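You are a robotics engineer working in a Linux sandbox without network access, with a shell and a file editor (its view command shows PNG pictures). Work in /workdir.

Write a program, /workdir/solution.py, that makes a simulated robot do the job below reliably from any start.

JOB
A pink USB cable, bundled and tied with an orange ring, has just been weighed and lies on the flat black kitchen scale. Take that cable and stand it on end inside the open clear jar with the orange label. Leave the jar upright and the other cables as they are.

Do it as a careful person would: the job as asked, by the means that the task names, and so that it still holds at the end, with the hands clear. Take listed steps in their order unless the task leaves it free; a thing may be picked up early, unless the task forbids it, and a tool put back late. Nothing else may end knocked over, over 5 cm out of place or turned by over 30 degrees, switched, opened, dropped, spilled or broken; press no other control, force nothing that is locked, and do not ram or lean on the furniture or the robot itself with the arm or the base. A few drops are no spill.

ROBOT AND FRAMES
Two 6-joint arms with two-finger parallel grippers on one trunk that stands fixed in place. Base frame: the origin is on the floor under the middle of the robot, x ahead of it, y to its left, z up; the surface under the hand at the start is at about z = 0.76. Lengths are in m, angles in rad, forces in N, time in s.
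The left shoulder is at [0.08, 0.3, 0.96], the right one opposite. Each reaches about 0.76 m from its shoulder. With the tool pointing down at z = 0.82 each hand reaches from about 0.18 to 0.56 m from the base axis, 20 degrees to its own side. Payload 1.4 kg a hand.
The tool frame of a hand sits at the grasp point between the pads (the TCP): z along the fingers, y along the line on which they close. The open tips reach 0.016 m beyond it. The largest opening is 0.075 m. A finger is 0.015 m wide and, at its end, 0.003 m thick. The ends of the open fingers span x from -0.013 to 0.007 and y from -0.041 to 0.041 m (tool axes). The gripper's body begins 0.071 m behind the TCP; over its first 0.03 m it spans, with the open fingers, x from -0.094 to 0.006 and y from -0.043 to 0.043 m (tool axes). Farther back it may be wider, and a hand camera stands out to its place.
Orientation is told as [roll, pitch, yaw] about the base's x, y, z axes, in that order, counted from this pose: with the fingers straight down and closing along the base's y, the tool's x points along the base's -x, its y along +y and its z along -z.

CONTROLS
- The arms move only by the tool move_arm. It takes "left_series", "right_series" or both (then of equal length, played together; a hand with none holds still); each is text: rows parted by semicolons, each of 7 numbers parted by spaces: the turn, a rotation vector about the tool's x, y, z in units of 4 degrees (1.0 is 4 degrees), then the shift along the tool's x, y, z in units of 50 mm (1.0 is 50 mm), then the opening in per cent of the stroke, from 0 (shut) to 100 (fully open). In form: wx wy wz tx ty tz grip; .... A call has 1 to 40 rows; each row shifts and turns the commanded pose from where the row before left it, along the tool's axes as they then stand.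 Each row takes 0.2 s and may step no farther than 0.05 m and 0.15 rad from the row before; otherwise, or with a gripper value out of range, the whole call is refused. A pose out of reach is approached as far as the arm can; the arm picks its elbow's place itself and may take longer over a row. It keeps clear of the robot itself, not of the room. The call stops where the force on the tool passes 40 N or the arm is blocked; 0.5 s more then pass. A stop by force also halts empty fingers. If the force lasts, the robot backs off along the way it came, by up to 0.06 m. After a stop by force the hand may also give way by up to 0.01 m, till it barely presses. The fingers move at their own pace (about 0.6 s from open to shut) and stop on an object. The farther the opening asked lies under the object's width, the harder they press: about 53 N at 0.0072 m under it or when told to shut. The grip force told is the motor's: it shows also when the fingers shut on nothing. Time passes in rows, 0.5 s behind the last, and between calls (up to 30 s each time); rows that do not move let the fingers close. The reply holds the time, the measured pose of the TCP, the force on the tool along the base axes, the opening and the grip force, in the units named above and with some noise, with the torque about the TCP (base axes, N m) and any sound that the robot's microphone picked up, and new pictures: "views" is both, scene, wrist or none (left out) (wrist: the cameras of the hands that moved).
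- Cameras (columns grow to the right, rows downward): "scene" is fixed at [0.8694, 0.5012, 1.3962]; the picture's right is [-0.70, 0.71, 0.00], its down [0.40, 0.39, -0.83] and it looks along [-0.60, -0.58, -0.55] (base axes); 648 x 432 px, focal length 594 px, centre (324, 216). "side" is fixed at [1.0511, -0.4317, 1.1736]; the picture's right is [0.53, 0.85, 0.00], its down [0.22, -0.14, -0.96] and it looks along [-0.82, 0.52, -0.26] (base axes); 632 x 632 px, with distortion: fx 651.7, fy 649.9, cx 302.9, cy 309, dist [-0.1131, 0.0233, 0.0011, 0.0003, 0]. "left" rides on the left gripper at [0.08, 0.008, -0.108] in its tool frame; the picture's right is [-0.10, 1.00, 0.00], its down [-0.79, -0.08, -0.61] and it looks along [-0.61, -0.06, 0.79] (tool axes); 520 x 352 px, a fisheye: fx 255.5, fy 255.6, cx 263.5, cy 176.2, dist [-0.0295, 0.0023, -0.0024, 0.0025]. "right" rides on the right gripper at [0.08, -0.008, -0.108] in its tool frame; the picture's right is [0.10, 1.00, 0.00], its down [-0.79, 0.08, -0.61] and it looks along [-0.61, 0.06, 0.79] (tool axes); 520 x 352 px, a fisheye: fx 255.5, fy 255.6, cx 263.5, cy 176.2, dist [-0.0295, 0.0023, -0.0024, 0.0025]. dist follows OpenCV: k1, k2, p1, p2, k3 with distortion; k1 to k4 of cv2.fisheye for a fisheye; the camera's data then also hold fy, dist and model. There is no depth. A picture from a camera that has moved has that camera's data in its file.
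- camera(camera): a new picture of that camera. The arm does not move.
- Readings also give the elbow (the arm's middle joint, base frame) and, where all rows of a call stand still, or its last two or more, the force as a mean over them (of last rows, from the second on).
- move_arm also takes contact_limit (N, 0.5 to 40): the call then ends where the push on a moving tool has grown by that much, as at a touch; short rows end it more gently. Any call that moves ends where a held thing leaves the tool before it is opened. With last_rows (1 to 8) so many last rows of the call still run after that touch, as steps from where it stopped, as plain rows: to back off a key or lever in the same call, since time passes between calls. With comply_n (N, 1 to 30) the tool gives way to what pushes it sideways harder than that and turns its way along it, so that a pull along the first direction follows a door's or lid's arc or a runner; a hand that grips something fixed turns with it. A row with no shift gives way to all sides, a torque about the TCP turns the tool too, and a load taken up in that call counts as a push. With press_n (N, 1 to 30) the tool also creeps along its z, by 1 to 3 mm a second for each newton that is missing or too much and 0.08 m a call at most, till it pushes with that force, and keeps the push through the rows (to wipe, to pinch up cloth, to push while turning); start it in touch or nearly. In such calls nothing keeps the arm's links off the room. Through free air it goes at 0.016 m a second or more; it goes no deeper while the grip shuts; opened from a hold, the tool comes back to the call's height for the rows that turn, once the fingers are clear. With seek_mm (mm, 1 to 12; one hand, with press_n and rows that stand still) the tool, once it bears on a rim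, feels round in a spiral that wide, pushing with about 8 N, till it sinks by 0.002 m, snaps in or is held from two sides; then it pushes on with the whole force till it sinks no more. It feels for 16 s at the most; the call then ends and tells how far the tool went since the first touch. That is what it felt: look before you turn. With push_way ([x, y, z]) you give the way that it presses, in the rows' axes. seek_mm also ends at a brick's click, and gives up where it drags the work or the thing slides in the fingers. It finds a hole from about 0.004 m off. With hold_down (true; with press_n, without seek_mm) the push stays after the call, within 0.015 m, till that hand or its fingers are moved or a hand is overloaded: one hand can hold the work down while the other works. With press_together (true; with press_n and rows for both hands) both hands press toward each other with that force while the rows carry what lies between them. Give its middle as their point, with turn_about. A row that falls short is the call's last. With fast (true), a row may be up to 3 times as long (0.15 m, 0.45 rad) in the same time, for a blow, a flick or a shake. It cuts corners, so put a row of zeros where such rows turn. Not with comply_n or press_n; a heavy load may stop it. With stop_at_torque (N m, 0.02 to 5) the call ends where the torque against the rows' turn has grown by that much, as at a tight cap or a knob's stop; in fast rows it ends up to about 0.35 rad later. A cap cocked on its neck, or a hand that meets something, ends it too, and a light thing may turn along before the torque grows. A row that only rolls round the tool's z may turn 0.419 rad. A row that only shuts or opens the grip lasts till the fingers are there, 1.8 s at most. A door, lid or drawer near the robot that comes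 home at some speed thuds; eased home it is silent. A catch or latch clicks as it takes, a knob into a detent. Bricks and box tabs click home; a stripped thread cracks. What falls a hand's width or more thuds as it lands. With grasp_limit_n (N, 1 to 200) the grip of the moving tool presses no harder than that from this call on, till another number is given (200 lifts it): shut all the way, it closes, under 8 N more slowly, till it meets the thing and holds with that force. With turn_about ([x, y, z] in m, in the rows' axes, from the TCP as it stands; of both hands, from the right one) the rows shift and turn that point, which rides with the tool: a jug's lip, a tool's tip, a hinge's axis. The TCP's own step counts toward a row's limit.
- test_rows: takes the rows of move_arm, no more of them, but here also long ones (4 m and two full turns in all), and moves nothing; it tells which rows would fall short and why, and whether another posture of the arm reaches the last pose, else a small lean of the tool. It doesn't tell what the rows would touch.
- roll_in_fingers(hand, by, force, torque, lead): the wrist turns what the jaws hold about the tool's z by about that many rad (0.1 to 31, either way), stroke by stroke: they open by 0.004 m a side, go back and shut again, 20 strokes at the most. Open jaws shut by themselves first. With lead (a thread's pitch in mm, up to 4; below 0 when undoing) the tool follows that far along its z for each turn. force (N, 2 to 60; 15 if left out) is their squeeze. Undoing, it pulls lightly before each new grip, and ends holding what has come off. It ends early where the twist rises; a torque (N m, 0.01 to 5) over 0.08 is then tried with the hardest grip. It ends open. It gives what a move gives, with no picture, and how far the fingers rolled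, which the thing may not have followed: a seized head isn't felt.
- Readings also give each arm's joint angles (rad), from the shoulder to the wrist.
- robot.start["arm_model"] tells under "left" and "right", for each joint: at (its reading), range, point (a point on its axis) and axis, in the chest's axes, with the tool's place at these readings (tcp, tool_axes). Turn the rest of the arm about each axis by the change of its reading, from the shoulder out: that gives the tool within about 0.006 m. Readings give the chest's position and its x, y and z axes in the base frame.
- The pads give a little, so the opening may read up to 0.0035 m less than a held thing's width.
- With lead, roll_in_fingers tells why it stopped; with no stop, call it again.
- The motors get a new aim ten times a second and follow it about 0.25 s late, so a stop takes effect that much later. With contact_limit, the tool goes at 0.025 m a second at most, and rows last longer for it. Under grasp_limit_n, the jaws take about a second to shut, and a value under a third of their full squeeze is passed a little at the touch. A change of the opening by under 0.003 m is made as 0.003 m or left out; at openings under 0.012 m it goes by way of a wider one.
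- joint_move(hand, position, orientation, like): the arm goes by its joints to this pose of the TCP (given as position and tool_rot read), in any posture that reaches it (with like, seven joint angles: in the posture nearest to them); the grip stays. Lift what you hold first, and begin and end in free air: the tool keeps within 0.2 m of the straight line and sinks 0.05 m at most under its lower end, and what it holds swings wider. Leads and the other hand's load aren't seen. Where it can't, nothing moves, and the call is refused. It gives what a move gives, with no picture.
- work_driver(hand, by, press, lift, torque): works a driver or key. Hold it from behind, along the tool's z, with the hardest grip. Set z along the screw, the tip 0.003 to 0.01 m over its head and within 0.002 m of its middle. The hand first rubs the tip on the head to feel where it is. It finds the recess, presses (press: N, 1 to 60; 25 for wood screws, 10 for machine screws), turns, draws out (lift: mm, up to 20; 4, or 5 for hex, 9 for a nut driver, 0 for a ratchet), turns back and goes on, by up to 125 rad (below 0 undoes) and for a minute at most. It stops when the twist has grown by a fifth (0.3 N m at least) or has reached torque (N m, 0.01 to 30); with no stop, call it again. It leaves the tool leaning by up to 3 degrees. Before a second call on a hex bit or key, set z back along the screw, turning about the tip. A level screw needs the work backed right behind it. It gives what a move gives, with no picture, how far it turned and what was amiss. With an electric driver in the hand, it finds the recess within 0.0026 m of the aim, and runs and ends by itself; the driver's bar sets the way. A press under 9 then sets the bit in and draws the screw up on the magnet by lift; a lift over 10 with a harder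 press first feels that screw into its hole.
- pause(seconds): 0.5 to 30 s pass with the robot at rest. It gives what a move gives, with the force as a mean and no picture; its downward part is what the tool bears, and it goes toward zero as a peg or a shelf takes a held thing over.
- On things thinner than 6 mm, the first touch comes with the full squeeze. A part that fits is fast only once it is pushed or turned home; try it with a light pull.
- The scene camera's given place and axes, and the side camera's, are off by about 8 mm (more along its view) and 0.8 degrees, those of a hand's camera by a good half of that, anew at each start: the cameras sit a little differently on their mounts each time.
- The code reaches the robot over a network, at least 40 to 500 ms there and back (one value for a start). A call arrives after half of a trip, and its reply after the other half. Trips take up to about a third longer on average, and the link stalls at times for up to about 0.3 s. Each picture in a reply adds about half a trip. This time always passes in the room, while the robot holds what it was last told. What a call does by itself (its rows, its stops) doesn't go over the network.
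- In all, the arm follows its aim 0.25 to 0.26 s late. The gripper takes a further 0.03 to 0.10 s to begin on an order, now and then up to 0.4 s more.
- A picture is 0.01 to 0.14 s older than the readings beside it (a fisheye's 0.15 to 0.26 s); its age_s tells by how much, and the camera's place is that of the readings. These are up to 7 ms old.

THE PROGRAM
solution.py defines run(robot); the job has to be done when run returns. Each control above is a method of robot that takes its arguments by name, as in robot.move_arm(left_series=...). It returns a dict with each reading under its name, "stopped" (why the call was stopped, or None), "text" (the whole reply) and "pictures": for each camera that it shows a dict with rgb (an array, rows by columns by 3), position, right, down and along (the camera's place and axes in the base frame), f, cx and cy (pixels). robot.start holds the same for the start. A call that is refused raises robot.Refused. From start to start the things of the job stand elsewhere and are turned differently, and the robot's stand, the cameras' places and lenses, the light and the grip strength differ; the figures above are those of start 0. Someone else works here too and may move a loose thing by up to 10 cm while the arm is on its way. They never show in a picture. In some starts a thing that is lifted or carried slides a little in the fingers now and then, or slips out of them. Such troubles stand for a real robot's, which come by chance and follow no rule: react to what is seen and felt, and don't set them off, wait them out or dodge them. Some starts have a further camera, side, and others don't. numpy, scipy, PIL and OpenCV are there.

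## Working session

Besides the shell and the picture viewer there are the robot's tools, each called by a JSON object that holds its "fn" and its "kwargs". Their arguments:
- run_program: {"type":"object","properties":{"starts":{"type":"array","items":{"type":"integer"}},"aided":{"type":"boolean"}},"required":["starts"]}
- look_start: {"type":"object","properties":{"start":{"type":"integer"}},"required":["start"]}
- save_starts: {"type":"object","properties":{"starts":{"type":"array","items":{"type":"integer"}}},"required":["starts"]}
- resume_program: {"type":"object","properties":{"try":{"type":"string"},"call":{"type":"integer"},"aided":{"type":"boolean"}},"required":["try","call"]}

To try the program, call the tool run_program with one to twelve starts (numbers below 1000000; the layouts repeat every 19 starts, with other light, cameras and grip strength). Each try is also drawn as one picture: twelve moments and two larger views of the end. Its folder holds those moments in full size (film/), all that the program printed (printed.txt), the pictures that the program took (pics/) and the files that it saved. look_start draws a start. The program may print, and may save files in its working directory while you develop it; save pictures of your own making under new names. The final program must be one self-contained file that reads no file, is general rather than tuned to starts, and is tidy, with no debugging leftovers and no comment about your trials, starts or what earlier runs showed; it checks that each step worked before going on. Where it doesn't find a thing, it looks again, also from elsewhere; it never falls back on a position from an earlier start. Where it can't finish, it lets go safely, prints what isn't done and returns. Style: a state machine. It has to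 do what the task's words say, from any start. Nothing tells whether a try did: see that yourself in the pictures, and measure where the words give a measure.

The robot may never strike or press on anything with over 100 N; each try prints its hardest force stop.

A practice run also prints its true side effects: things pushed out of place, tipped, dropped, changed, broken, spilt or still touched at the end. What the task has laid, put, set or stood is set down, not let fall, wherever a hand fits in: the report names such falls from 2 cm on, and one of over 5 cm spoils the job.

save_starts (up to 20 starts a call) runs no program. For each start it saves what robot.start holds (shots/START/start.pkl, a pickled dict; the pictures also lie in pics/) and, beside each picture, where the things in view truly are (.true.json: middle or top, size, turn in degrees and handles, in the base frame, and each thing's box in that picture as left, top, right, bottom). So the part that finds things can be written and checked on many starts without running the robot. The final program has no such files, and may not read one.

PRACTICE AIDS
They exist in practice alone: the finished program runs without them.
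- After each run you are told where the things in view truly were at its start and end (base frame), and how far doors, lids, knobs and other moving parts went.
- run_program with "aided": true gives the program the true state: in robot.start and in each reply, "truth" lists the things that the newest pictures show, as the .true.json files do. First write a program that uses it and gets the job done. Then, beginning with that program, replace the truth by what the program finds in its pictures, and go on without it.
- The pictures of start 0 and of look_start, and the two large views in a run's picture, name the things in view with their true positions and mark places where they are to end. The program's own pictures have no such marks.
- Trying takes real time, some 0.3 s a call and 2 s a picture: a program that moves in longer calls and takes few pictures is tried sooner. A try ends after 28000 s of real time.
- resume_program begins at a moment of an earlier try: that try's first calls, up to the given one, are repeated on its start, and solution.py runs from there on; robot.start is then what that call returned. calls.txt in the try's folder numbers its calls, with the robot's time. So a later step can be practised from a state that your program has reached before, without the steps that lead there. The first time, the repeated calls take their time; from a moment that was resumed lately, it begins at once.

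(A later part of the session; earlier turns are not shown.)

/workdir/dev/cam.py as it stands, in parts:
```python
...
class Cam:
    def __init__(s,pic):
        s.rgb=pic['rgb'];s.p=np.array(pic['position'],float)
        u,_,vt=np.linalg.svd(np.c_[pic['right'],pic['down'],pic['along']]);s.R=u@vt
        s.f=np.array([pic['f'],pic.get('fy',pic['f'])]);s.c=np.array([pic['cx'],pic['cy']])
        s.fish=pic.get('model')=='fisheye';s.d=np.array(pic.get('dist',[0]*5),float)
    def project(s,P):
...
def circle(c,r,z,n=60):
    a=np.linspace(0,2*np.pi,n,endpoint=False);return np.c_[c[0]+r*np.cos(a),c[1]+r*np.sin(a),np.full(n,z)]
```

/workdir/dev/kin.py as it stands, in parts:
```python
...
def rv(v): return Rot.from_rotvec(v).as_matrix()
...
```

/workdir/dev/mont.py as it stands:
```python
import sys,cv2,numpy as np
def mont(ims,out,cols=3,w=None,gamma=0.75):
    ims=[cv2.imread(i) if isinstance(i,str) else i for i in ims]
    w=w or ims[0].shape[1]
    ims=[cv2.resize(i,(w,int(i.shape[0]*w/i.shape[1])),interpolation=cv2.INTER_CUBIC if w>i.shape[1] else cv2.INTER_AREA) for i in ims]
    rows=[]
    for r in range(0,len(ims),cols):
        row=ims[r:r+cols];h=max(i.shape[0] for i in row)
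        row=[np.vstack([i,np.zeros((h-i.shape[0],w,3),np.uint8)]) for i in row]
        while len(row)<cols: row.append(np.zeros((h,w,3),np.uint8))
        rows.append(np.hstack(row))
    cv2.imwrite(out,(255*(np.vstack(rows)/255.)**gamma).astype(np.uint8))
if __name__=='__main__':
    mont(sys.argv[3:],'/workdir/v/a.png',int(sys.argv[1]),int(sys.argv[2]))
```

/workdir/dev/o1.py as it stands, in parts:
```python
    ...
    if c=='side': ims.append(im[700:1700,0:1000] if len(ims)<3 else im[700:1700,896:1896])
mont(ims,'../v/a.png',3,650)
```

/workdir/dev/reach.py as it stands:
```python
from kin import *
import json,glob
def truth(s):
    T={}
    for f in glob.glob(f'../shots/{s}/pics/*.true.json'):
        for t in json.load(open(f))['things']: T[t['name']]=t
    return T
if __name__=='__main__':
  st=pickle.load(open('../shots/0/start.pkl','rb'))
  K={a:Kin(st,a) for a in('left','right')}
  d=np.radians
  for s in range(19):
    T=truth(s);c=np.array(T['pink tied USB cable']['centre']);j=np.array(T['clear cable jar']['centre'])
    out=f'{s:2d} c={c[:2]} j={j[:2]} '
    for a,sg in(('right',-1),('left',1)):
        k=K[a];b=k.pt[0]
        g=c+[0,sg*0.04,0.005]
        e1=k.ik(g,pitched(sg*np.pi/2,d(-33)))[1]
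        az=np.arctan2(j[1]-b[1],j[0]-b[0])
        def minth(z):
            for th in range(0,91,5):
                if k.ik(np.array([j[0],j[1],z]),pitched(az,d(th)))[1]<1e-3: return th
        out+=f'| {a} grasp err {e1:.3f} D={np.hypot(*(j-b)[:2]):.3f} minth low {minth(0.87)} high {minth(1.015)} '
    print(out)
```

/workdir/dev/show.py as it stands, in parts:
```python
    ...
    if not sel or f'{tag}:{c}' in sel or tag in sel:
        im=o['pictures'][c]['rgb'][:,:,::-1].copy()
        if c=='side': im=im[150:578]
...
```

{"fn": "save_starts", "kwargs": {"starts": [39,40,41,42,43,44,45,46,47,48,49,50,51,52,53,54,55,56,57,58]}}

```text
shots/39: start.pkl, pics/000_scene.true.json, pics/000_right.true.json, pics/000_left.true.json, pics/000_side.true.json
shots/40: start.pkl, pics/000_scene.true.json, pics/000_right.true.json, pics/000_left.true.json, pics/000_side.true.json
shots/41: start.pkl, pics/000_scene.true.json, pics/000_right.true.json, pics/000_left.true.json, pics/000_side.true.json
shots/42: start.pkl, pics/000_scene.true.json, pics/000_right.true.json, pics/000_left.true.json, pics/000_side.true.json
shots/43: start.pkl, pics/000_scene.true.json, pics/000_right.true.json, pics/000_left.true.json, pics/000_side.true.json
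shots/44: start.pkl, pics/000_scene.true.json, pics/000_right.true.json, pics/000_left.true.json, pics/000_side.true.json
shots/45: start.pkl, pics/000_scene.true.json, pics/000_right.true.json, pics/000_left.true.json, pics/000_side.true.json
shots/46: start.pkl, pics/000_scene.true.json, pics/000_right.true.json, pics/000_left.true.json, pics/000_side.true.json
shots/47: start.pkl, pics/000_scene.true.json, pics/000_right.true.json, pics/000_left.true.json, pics/000_side.true.json
shots/48: start.pkl, pics/000_scene.true.json, pics/000_right.true.json, pics/000_left.true.json, pics/000_side.true.json
shots/49: start.pkl, pics/000_scene.true.json, pics/000_right.true.json, pics/000_left.true.json, pics/000_side.true.json
shots/50: start.pkl, pics/000_scene.true.json, pics/000_right.true.json, pics/000_left.true.json, pics/000_side.true.json
shots/51: start.pkl, pics/000_scene.true.json, pics/000_right.true.json, pics/000_left.true.json, pics/000_side.true.json
shots/52: start.pkl, pics/000_scene.true.json, pics/000_right.true.json, pics/000_left.true.json, pics/000_side.true.json
shots/53: start.pkl, pics/000_scene.true.json, pics/000_right.true.json, pics/000_left.true.json, pics/000_side.true.json
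shots/54: start.pkl, pics/000_scene.true.json, pics/000_right.true.json, pics/000_left.true.json, pics/000_side.true.json
shots/55: start.pkl, pics/000_scene.true.json, pics/000_right.true.json, pics/000_left.true.json, pics/000_side.true.json
shots/56: start.pkl, pics/000_scene.true.json, pics/000_right.true.json, pics/000_left.true.json, pics/000_side.true.json
shots/57: start.pkl, pics/000_scene.true.json, pics/000_right.true.json, pics/000_left.true.json, pics/000_side.true.json
shots/58: start.pkl, pics/000_scene.true.json, pics/000_right.true.json, pics/000_left.true.json, pics/000_side.true.json
```

```bash
cd /workdir/dev; cat > col.py <<'EOF'
from cam import *; import pickle,os
from reach import truth
from mont import mont
ims=[];names={}
for s in range(59):
    st=pickle.load(open(f'../shots/{s}/start.pkl','rb'));T=truth(s);c=np.array(T['pink tied USB cable']['centre'])
    for n,t in T.items(): names.setdefault(n,[]).append(np.array(t['centre'])-[*T['kitchen scale']['centre'][:2],0])
    if s>=19: print(s,len(st['pictures']),c[:2],T['pink tied USB cable']['yaw'],T['clear cable jar']['centre'][:2],np.round(st['pictures']['scene']['position'],1),end=' | ' if s%2 else '\n')
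    for k in ('scene','right'):
        C=Cam(st['pictures'][k]);u=C.project(c).astype(int)
        im=np.pad(C.rgb[:,:,::-1],((200,200),(200,200),(0,0)))[u[1]+160:u[1]+240,u[0]+160:u[0]+240].copy()
        cv2.putText(im,str(s),(1,10),0,0.35,(0,255,255),1);ims.append(im)
mont(ims,'../v/a.png',14,130,1)
print()
for n,v in names.items():
    if np.mean(v,0)[0]<0.4: print(n,np.round(np.mean(v,0),2),end='; ')
EOF
python3 col.py
```

```text
19 4 [ 0.517 -0.149] -90.0 [0.534, 0.206] [1.  0.  1.5] | 20 4 [ 0.517 -0.149] -90.0 [0.464, 0.081] [ 0.7 -0.5  1.5]
21 4 [ 0.567 -0.099] -90.0 [0.501, 0.216] [0.7 0.6 1.4] | 22 4 [ 0.467 -0.099] -90.0 [0.491, 0.106] [ 0.9 -0.1  1.6]
23 4 [ 0.517 -0.149] -90.0 [0.455, 0.125] [0.8 0.4 1.5] | 24 4 [ 0.517 -0.149] -90.0 [0.485, 0.07] [0.3 0.4 1.6]
25 4 [ 0.517 -0.149] -90.0 [0.529, 0.198] [ 0.9 -0.5  1.4] | 26 4 [ 0.517 -0.199] -90.0 [0.429, 0.026] [0.9 0.4 1.5]
27 4 [ 0.517 -0.149] -90.0 [0.46, 0.197] [ 0.7 -0.4  1.6] | 28 4 [ 0.567 -0.149] -90.0 [0.562, 0.04] [ 0.9 -0.5  1.4]
29 4 [ 0.567 -0.149] -90.0 [0.527, 0.22] [ 0.6 -0.5  1.6] | 30 4 [ 0.567 -0.099] -90.0 [0.554, 0.16] [ 0.7 -0.6  1.4]
31 4 [ 0.517 -0.149] -90.0 [0.526, 0.123] [0.8 0.5 1.5] | 32 4 [ 0.517 -0.099] -90.0 [0.487, 0.202] [ 0.5 -0.5  1.6]
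33 4 [ 0.567 -0.149] -90.0 [0.492, 0.204] [ 0.9 -0.4  1.5] | 34 4 [ 0.517 -0.149] -90.0 [0.462, 0.138] [ 0.7 -0.4  1.6]
35 4 [ 0.517 -0.149] -90.0 [0.426, 0.137] [ 0.8 -0.5  1.5] | 36 4 [ 0.467 -0.199] -90.0 [0.449, 0.021] [0.7 0.5 1.6]
37 4 [ 0.467 -0.099] -90.0 [0.437, 0.16] [-0.  -0.6  1.4] | 38 4 [ 0.517 -0.149] -90.0 [0.534, 0.206] [1.  0.7 1.7]
39 4 [ 0.517 -0.149] -90.0 [0.464, 0.081] [ 0.7 -0.5  1.5] | 40 4 [ 0.567 -0.099] -90.0 [0.501, 0.216] [ 0.7 -0.6  1.4]
41 4 [ 0.467 -0.099] -90.0 [0.491, 0.106] [1.  0.6 1.7] | 42 4 [ 0.517 -0.149] -90.0 [0.455, 0.125] [0.9 0.1 1.6]
43 4 [ 0.517 -0.149] -90.0 [0.485, 0.07] [ 0.8 -0.3  1.6] | 44 4 [ 0.517 -0.149] -90.0 [0.529, 0.198] [1.  0.7 1.6]
45 4 [ 0.517 -0.199] -90.0 [0.429, 0.026] [0.9 0.4 1.5] | 46 4 [ 0.517 -0.149] -90.0 [0.46, 0.197] [ 0.5 -0.4  1.6]
47 4 [ 0.567 -0.149] -90.0 [0.562, 0.04] [ 1.1 -0.7  1.6] | 48 4 [ 0.567 -0.149] -90.0 [0.527, 0.22] [ 0.7 -0.4  1.6]
49 4 [ 0.567 -0.099] -90.0 [0.554, 0.16] [0.7 0.6 1.4] | 50 4 [ 0.517 -0.149] -90.0 [0.526, 0.123] [0.1 0.4 1.6]
51 4 [ 0.517 -0.099] -90.0 [0.487, 0.202] [ 1.  -0.4  1.4] | 52 4 [ 0.567 -0.149] -90.0 [0.492, 0.204] [ 0.1 -0.3  1.6]
53 4 [ 0.517 -0.149] -90.0 [0.462, 0.138] [ 0.7 -0.5  1.5] | 54 4 [ 0.517 -0.149] -90.0 [0.426, 0.137] [ 0.8 -0.5  1.4]
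55 4 [ 0.467 -0.199] -90.0 [0.449, 0.021] [0.9 0.2 1.6] | 56 4 [ 0.467 -0.099] -90.0 [0.437, 0.16] [ 0.7 -0.4  1.6]
57 4 [ 0.517 -0.149] -90.0 [0.534, 0.206] [ 0.8 -0.5  1.5] | 58 4 [ 0.517 -0.149] -90.0 [0.464, 0.081] [0.8 0.4 1.6]

pink tied USB cable [0.02 0.   0.78]; clear cable jar [-0.02  0.28  0.83]; kitchen scale tare button [-0.09 -0.06  0.78]; kitchen scale [0.   0.   0.77]; copper wool tip cleaner [0.17 0.29 0.78]; holder jaw [0.2  0.37 0.78]; circuit board holder [0.21 0.37 0.77]; rosin dish [0.21 0.42 0.76]; glass dipping dish [ 0.2  -0.03  0.77]; green small USB plug [0.14 0.07 0.76]; soldering iron cord [ 0.24 -0.17  0.77]; loose orange rubber ring [0.21 0.02 0.76]; copper wire spool [0.26 0.51 0.77]; green wide USB plug [0.14 0.14 0.76]; green untied USB cable [0.19 0.1  0.76]; paste pot lid [0.3  0.42 0.78]; green solder spool [0.29 0.36 0.78]; blue small USB plug [0.25 0.03 0.76]; green paste pot [0.3  0.42 0.77]; 
```

View /workdir/v/a.png

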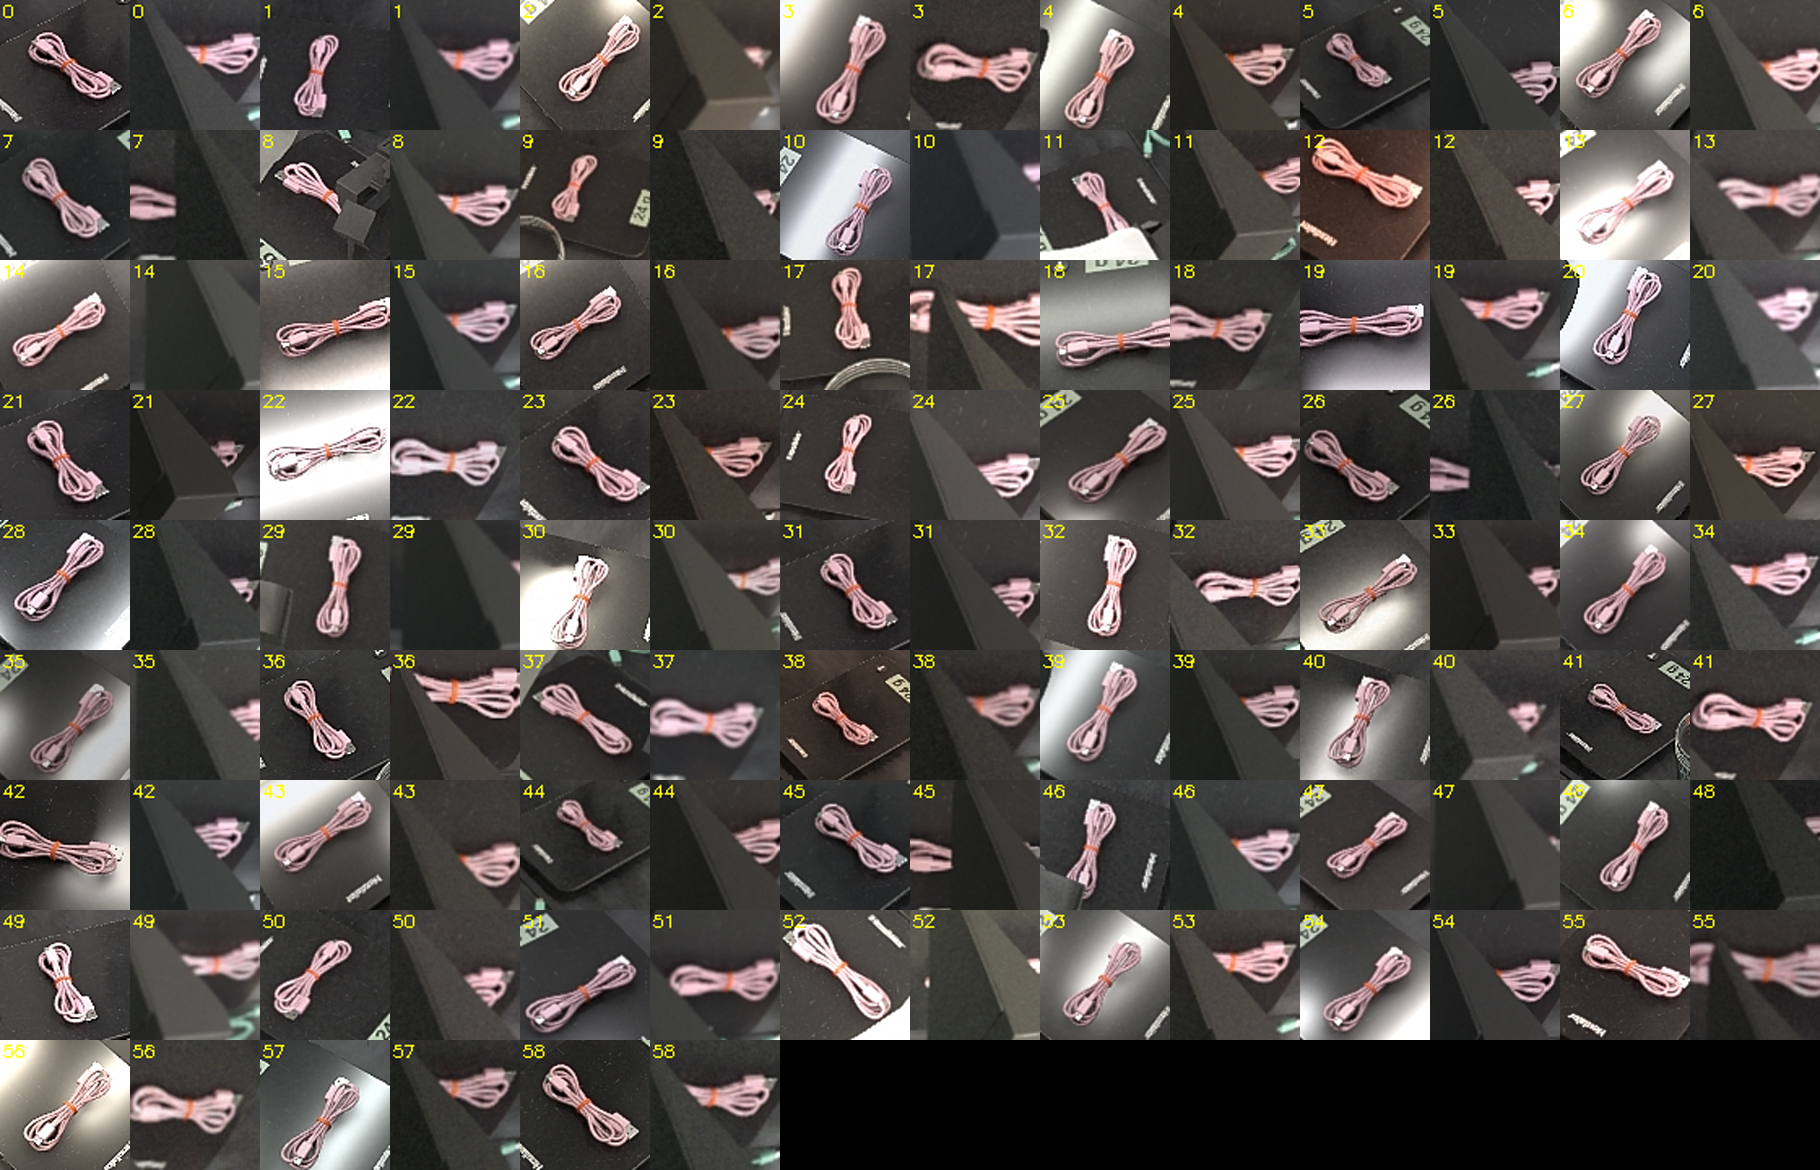

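```bash
cd /workdir/dev; cat > fitjar.py <<'EOF'
from cam import *; from kin import rv; import pickle; from mont import mont
from scipy.optimize import minimize
from scipy.ndimage import map_coordinates as mc
L=pickle.load(open('../runs/002_start0/log.pkl','rb'))
Cs=[Cam(o['pictures'][c]) for t,c,o in L if c=='left']
def ridge(C,s):
    g=np.sqrt(C.rgb.astype(np.float32).min(2));return cv2.GaussianBlur(g,(0,0),s)-cv2.GaussianBlur(g,(0,0),s*2)
def pts(v,rings):
    return np.vstack([circle([0,0],r,z,90) for r,z in rings])@rv([v[3],v[4],0]).T+v[:3]
def sc(C,M,v,rings):
    u=C.project(pts(v,rings));return np.clip(mc(M,[u[:,1],u[:,0]],order=1),-0.3,0.6).mean()
rings=[(0.049,0),(0.0505,-0.008),(0.0505,-0.0135),(0.0505,-0.019)]
V=[]
for C in Cs:
    M=ridge(C,1.0);best=[]
    for dx in np.arange(-12,13,3):
      for dy in np.arange(-9,10,3):
        for dz in np.arange(-6,22,3):
            v=np.array([0.534+dx/1e3,0.206+dy/1e3,0.897+dz/1e3,0,0]);best.append((sc(C,M,v,rings),v))
    best.sort(key=lambda a:-a[0]);S=np.array([1e-3]*3+[0.01]*2)
    rs=[minimize(lambda x:-sc(C,M,b+x*S,rings),np.zeros(5),method='Powell') for _,b in best[:8]]
    i=np.argmin([r.fun for r in rs]);V.append(best[i][1]+rs[i].x*S);print(rs[i].fun,V[-1])
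Ms=[ridge(C,0.8) for C in Cs]
for it in range(4):
    r0=np.array(rings)
    def f(x):
        rr=r0+x.reshape(-1,2)*3e-4;rr[0,1]=0;rr[1:,0]=0.051;return -sum(sc(C,M,v,rr) for C,M,v in zip(Cs,Ms,V))
    r=minimize(f,np.zeros(8),method='Powell');rings=r0+r.x.reshape(-1,2)*3e-4;rings[0,1]=0;rings[1:,0]=0.051
    for i,(C,M) in enumerate(zip(Cs,Ms)):
        r=minimize(lambda x:-sc(C,M,V[i]+x*S,rings),np.zeros(5),method='Powell');V[i]=V[i]+r.x*S
print(np.round(rings,4))
ims=[]
for C,v,M in zip(Cs,V,Ms):
    print(np.round(v[:3],4),np.degrees(v[3:]).round(1),sc(C,M,v,rings))
    im=cv2.resize(C.rgb[:,:,::-1],None,fx=4,fy=4,interpolation=cv2.INTER_CUBIC)
    for u in C.project(pts(v,list(rings)+[(0.035,-0.132),(0.024,-0.132),(0.05,-0.053),(0.05,-0.113)])): cv2.circle(im,tuple(((u+0.5)*4).astype(int)),2,(0,255,0),-1)
    ims.append(im[:720,600:1450])
mont(ims,'../v/a.png',2,750)
EOF
python3 fitjar.py
```

```text
-0.31628197 [ 0.53910508  0.19923838  0.91389093  0.01289086 -0.04236603]
-0.24000911 [ 0.53927135  0.20272972  0.9098217   0.01403743 -0.04419024]
-0.354829 [ 0.5365934   0.20253945  0.90967779  0.01197547 -0.03802837]
-0.3575009 [ 0.53384443  0.20265575  0.9081584   0.01753334 -0.0667962 ]
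[[ 0.0491  0.    ]
 [ 0.051  -0.0091]
 [ 0.051  -0.014 ]
 [ 0.051  -0.0185]]
[0.5389 0.1993 0.9131] [ 0.6 -3.6] 0.34845653
[0.5405 0.2025 0.9085] [ 1.1 -2.7] 0.26546425
[0.5368 0.2024 0.9084] [ 0.6 -3.6] 0.42005843
[0.5346 0.2027 0.9079] [ 0.7 -3.8] 0.41790238
```

View /workdir/v/a.png

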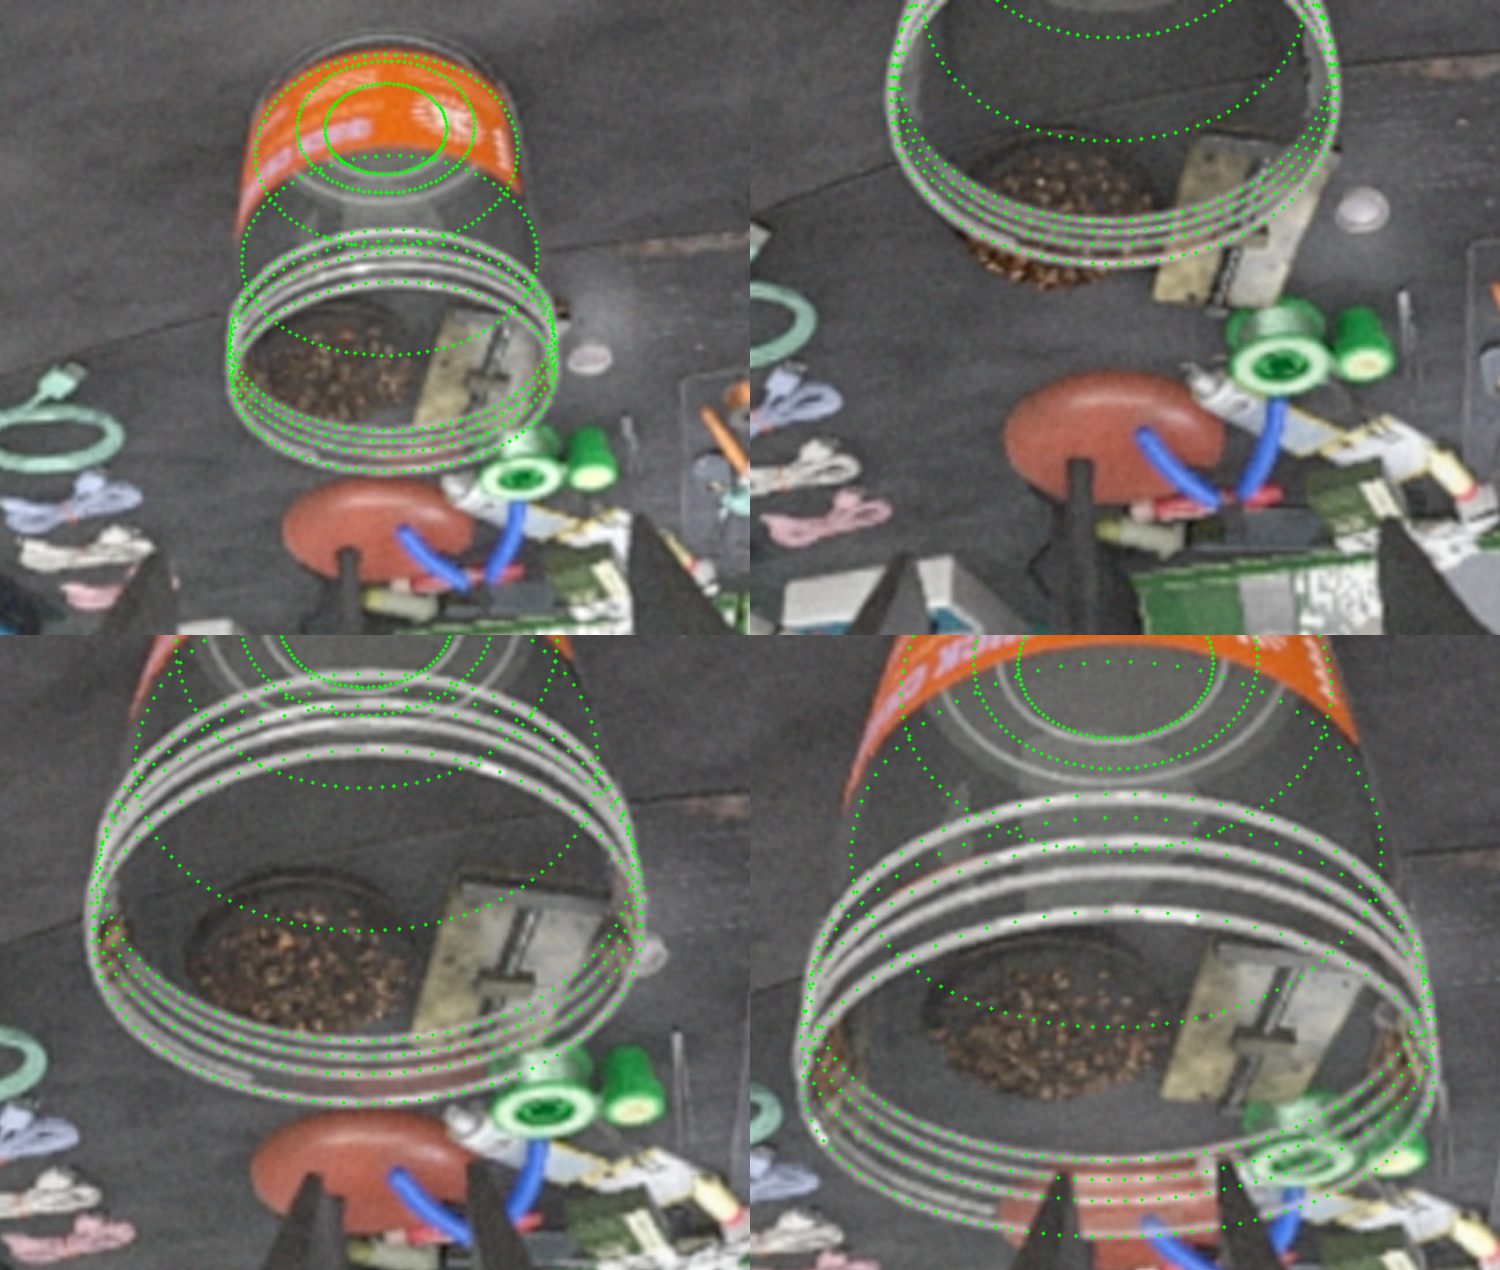

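```bash
cd /workdir/dev; cat > fitjar2.py <<'EOF'
from cam import *; from kin import rv; import pickle; from mont import mont
from scipy.optimize import minimize
from scipy.ndimage import map_coordinates as mc
L=pickle.load(open('../runs/002_start0/log.pkl','rb'))
Cs=[Cam(o['pictures'][c]) for t,c,o in L if c=='left']
def ridge(C,s):
    g=np.sqrt(C.rgb.astype(np.float32).min(2));return cv2.GaussianBlur(g,(0,0),s)-cv2.GaussianBlur(g,(0,0),s*2)
def model(h,turns=2.8):
    r0,r,z0,pitch,ph=h
    t=np.linspace(0,turns,260);a=ph-2*np.pi*t
    return np.vstack([circle([0,0],r0,0,90),np.c_[r*np.cos(a),r*np.sin(a),z0-pitch*t]])
def sc(C,M,v,P):
    u=C.project(P@rv([v[3],v[4],0]).T+v[:3]);return np.clip(mc(M,[u[:,1],u[:,0]],order=1),-0.3,1.0).mean()
V=[np.array(v) for v in ([0.5389,0.1993,0.9131,0.01,-0.06],[0.5405,0.2025,0.9085,0.02,-0.05],[0.5368,0.2024,0.9084,0.01,-0.063],[0.5346,0.2027,0.9079,0.012,-0.066])]
Ms=[ridge(C,0.8) for C in Cs];S=np.array([1e-3]*3+[0.01]*2);SH=np.array([3e-4,0,3e-4,1e-4,0.1])
tot=lambda h:sum(sc(C,M,v,model(h)) for C,M,v in zip(Cs,Ms,V))
c=[(tot(h),h) for h in [np.array([0.049,0.051,z,p,ph]) for z in np.arange(-0.003,-0.01,-0.001) for p in (0.0045,0.005,0.0055,0.006) for ph in np.arange(0,6.28,0.4)]]
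h=max(c,key=lambda a:a[0])[1]
for it in range(6):
    h=h+SH*minimize(lambda x:-tot(h+x*SH),np.zeros(5),method='Powell').x
    for i,(C,M) in enumerate(zip(Cs,Ms)):
        V[i]=V[i]+S*minimize(lambda x:-sc(C,M,V[i]+x*S,model(h)),np.zeros(5),method='Powell').x
print(h,tot(h))
t=np.arange(-1,4,0.1)
for tt in t:
    a=h[4]-2*np.pi*(tt+np.linspace(0,0.1,10));P=np.c_[h[1]*np.cos(a),h[1]*np.sin(a),h[2]-h[3]*(tt+np.linspace(0,0.1,10))]
    print('%.1f:%.2f'%(tt,np.mean([sc(C,M,v,P) for C,M,v in zip(Cs,Ms,V)])),end=' ')
print()
for z in (-0.131,-0.133,-0.135):
  print(z,' '.join('%.3f:%.2f'%(r,np.mean([sc(C,M,v,circle([0,0],r,z)[np.r_[0:10,50:60]]) for C,M,v in zip(Cs,Ms,V)])) for r in np.arange(0.02,0.05,0.002)))
for C,v,M in zip(Cs,V,Ms): print(np.round(v[:3],4),np.degrees(v[3:]).round(1),sc(C,M,v,model(h)))
C,v=Cs[0],V[0]
for z in np.arange(-0.04,-0.13,-0.005):
    u=C.project(circle([0,0],0.0515,z)[28:33]@rv([v[3],v[4],0]).T+v[:3]).astype(int);print('%.3f'%z,C.rgb[u[:,1],u[:,0]].mean(0).astype(int),end=' ')
EOF
python3 fitjar2.py
```

```text
[ 4.94304837e-02  5.10000000e-02 -3.38391660e-03  5.67084097e-03
  4.78584098e+00] 1.9685832
-1.0:-0.23 -0.9:0.19 -0.8:0.48 -0.7:0.13 -0.6:0.00 -0.5:0.09 -0.4:0.46 -0.3:0.54 -0.2:0.24 -0.1:0.34 -0.0:0.62 0.1:0.56 0.2:0.63 0.3:0.65 0.4:0.57 0.5:0.34 0.6:0.11 0.7:0.50 0.8:0.63 0.9:0.40 1.0:0.29 1.1:0.53 1.2:0.58 1.3:0.51 1.4:0.35 1.5:0.39 1.6:0.30 1.7:0.46 1.8:0.44 1.9:0.42 2.0:0.31 2.1:0.32 2.2:-0.06 2.3:0.12 2.4:0.43 2.5:0.30 2.6:0.32 2.7:0.39 2.8:0.06 2.9:-0.23 3.0:0.16 3.1:0.39 3.2:-0.18 3.3:-0.15 3.4:0.00 3.5:0.25 3.6:-0.01 3.7:-0.02 3.8:-0.02 3.9:-0.03 
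-0.131 0.020:0.04 0.022:-0.08 0.024:0.01 0.026:0.34 0.028:0.03 0.030:-0.04 0.032:0.02 0.034:-0.02 0.036:-0.07 0.038:-0.01 0.040:0.22 0.042:0.23 0.044:0.00 0.046:0.02 0.048:0.08
-0.133 0.020:0.03 0.022:0.01 0.024:-0.11 0.026:0.14 0.028:0.29 0.030:-0.05 0.032:0.01 0.034:0.00 0.036:-0.04 0.038:-0.07 0.040:0.01 0.042:0.28 0.044:0.14 0.046:-0.02 0.048:0.04
-0.135 0.020:-0.01 0.022:0.05 0.024:-0.04 0.026:-0.09 0.028:0.32 0.030:0.11 0.032:-0.03 0.034:0.03 0.036:-0.00 0.038:-0.05 0.040:-0.07 0.042:0.09 0.044:0.31 0.046:0.05 0.048:0.00
[0.5391 0.1994 0.913 ] [ 0.9 -2.9] 0.47532627
[0.5412 0.2024 0.9067] [ 1.1 -3.4] 0.37803817
[0.5373 0.2022 0.9079] [ 0.4 -3.2] 0.57161474
[0.5353 0.2025 0.9076] [ 0.3 -3.2] 0.543604
-0.040 [98 99 94] -0.045 [98 98 94] -0.050 [95 92 87] -0.055 [163  84  54] -0.060 [214 108  84] -0.065 [207 133 135] -0.070 [217 119 103] -0.075 [225  99  40] -0.080 [219  87  22] -0.085 [213  83  21] -0.090 [233 124  73] -0.095 [224 115  65] -0.100 [216  88  27] -0.105 [214  84  23] -0.110 [153  73  40] -0.115 [69 53 49] -0.120 [100 101 100] -0.125 [77 75 75] 
```

```bash
cd /workdir/dev; cat >> fitjar2.py <<'EOF'
ims=[]
for C,v in list(zip(Cs,V))[2:]:
    a,z=np.meshgrid(np.linspace(0,2*np.pi,1200),np.linspace(0.005,-0.03,210))
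    u=C.project(np.stack([0.0505*np.cos(a),0.0505*np.sin(a),z],-1)@rv([v[3],v[4],0]).T+v[:3]).astype(np.float32)
    im=cv2.remap(C.rgb[:,:,::-1],u[...,0],u[...,1],cv2.INTER_CUBIC);im[30::30,::10]=(0,255,0);ims.append(im)
mont(ims,'../v/a.png',1,1200)
EOF
python3 fitjar2.py >/dev/null
```

```text
(no output)
```

View /workdir/v/a.png

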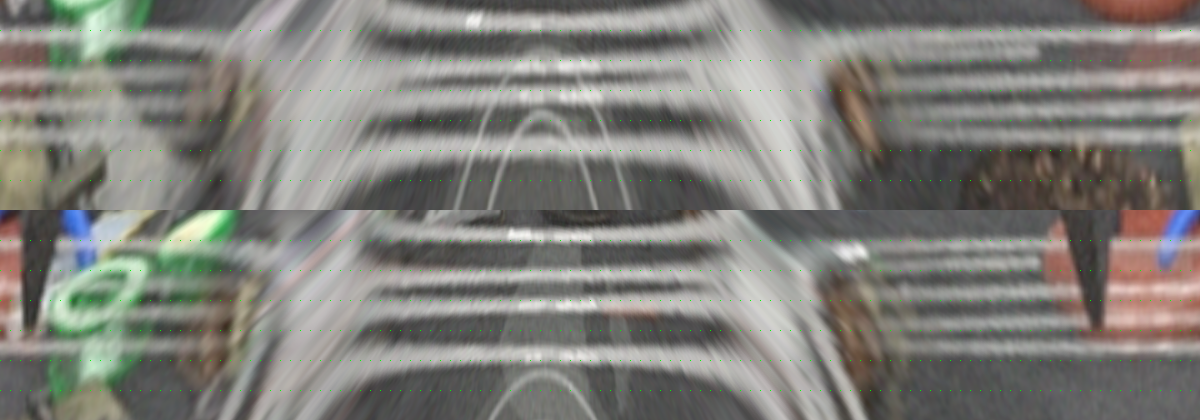

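```bash
cd /workdir/dev; cat > col2.py <<'EOF'
from cam import *; import pickle,os
from reach import truth
import collections
out=collections.defaultdict(list)
for s in range(59):
    st=pickle.load(open(f'../shots/{s}/start.pkl','rb'));T=truth(s);c=np.array(T['pink tied USB cable']['centre'])
    for k in ('scene','side','right'):
        C=Cam(st['pictures'][k]);f=cv2.GaussianBlur(C.rgb.astype(np.float32),(0,0),0.7)
        l=np.log(f+12);u=l[...,0]-l[...,1];v=l[...,2]-l[...,1];ok=(f.min(2)>25)&(f.max(2)<245)
        u0,v0=np.median(u[ok]),np.median(v[ok]);u-=u0;v-=v0
        m=np.zeros(u.shape,np.uint8);cv2.fillConvexPoly(m,C.project(c+np.array([[-.03,-.07,0],[.03,-.07,0],[.03,.07,0],[-.03,.07,0]])).astype(np.int32),1)
        m=m>0;bg=np.median(f[m,1]);
        if bg>110: continue
        cab=m&(f[...,0]>max(130,1.9*bg))
        if cab.sum()<60: continue
        i=np.argmax((u-v)*m);
        out[k].append([s,u0,v0,*np.percentile(u[cab],[15,50]),*np.percentile(v[cab],[15,50]),np.median(f[cab,0]),u.flat[i],v.flat[i],np.std(u[m&(f[...,0]<1.2*bg)])])
np.set_printoptions(precision=2,suppress=True,linewidth=150)
print('start u0 v0 u15 u50 v15 v50 R ringu ringv noise')
for k,v in out.items():
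    v=np.array(v);print(k,len(v));print(np.percentile(v,[0,5,50,95,100],axis=0));print(v[np.argsort(v[:,4])[:2]])
EOF
python3 col2.py
```

```text
start u0 v0 u15 u50 v15 v50 R ringu ringv noise
scene 43
[[  0.    -0.03  -0.14  -0.02   0.01  -0.01   0.04 155.5    0.43  -0.38   0.03]
 [  2.1   -0.02  -0.1   -0.01   0.09   0.02   0.06 162.58   0.45  -0.25   0.05]
 [ 29.     0.02  -0.05   0.12   0.18   0.05   0.08 190.52   0.54  -0.13   0.07]
 [ 53.7    0.08  -0.02   0.18   0.21   0.08   0.1  223.24   0.66  -0.05   0.09]
 [ 58.     0.27   0.02   0.19   0.21   0.09   0.1  231.45   0.71  -0.02   0.11]]
[[ 42.     0.02  -0.06   0.01   0.01   0.03   0.04 226.94   0.67  -0.38   0.11]
 [ 32.     0.05  -0.05  -0.01   0.08   0.05   0.06 223.95   0.5   -0.14   0.05]]
side 57
[[  0.    -0.06  -0.12  -0.     0.14  -0.01   0.07 146.77   0.44  -0.49   0.04]
 [  2.8   -0.01  -0.1    0.08   0.15   0.04   0.08 156.89   0.51  -0.44   0.07]
 [ 28.     0.02  -0.06   0.14   0.18   0.07   0.09 178.24   0.62  -0.32   0.09]
 [ 54.2    0.07  -0.01   0.17   0.2    0.08   0.1  212.04   0.69  -0.13   0.1 ]
 [ 58.     0.09   0.     0.18   0.21   0.08   0.1  223.53   0.72  -0.09   0.12]]
[[ 55.     0.07  -0.04   0.1    0.14   0.06   0.08 146.77   0.63  -0.38   0.1 ]
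 [ 52.    -0.    -0.06   0.09   0.15   0.07   0.08 183.86   0.64  -0.39   0.08]]
right 57
[[  0.    -0.03  -0.1    0.01   0.04   0.03   0.05 156.28   0.17  -0.39   0.02]
 [  2.8   -0.02  -0.09   0.05   0.11   0.03   0.05 167.41   0.2   -0.32   0.03]
 [ 29.     0.01  -0.04   0.13   0.18   0.05   0.07 195.94   0.51  -0.17   0.05]
 [ 55.2    0.07   0.01   0.17   0.2    0.06   0.08 225.06   0.6    0.13   0.07]
 [ 58.     0.09   0.04   0.19   0.21   0.07   0.08 232.89   0.61   0.17   0.08]]
[[ 52.     0.01  -0.09   0.01   0.04   0.04   0.06 210.43   0.2    0.06   0.03]
 [  2.     0.08  -0.1    0.05   0.08   0.05   0.07 185.47   0.2    0.08   0.03]]
```

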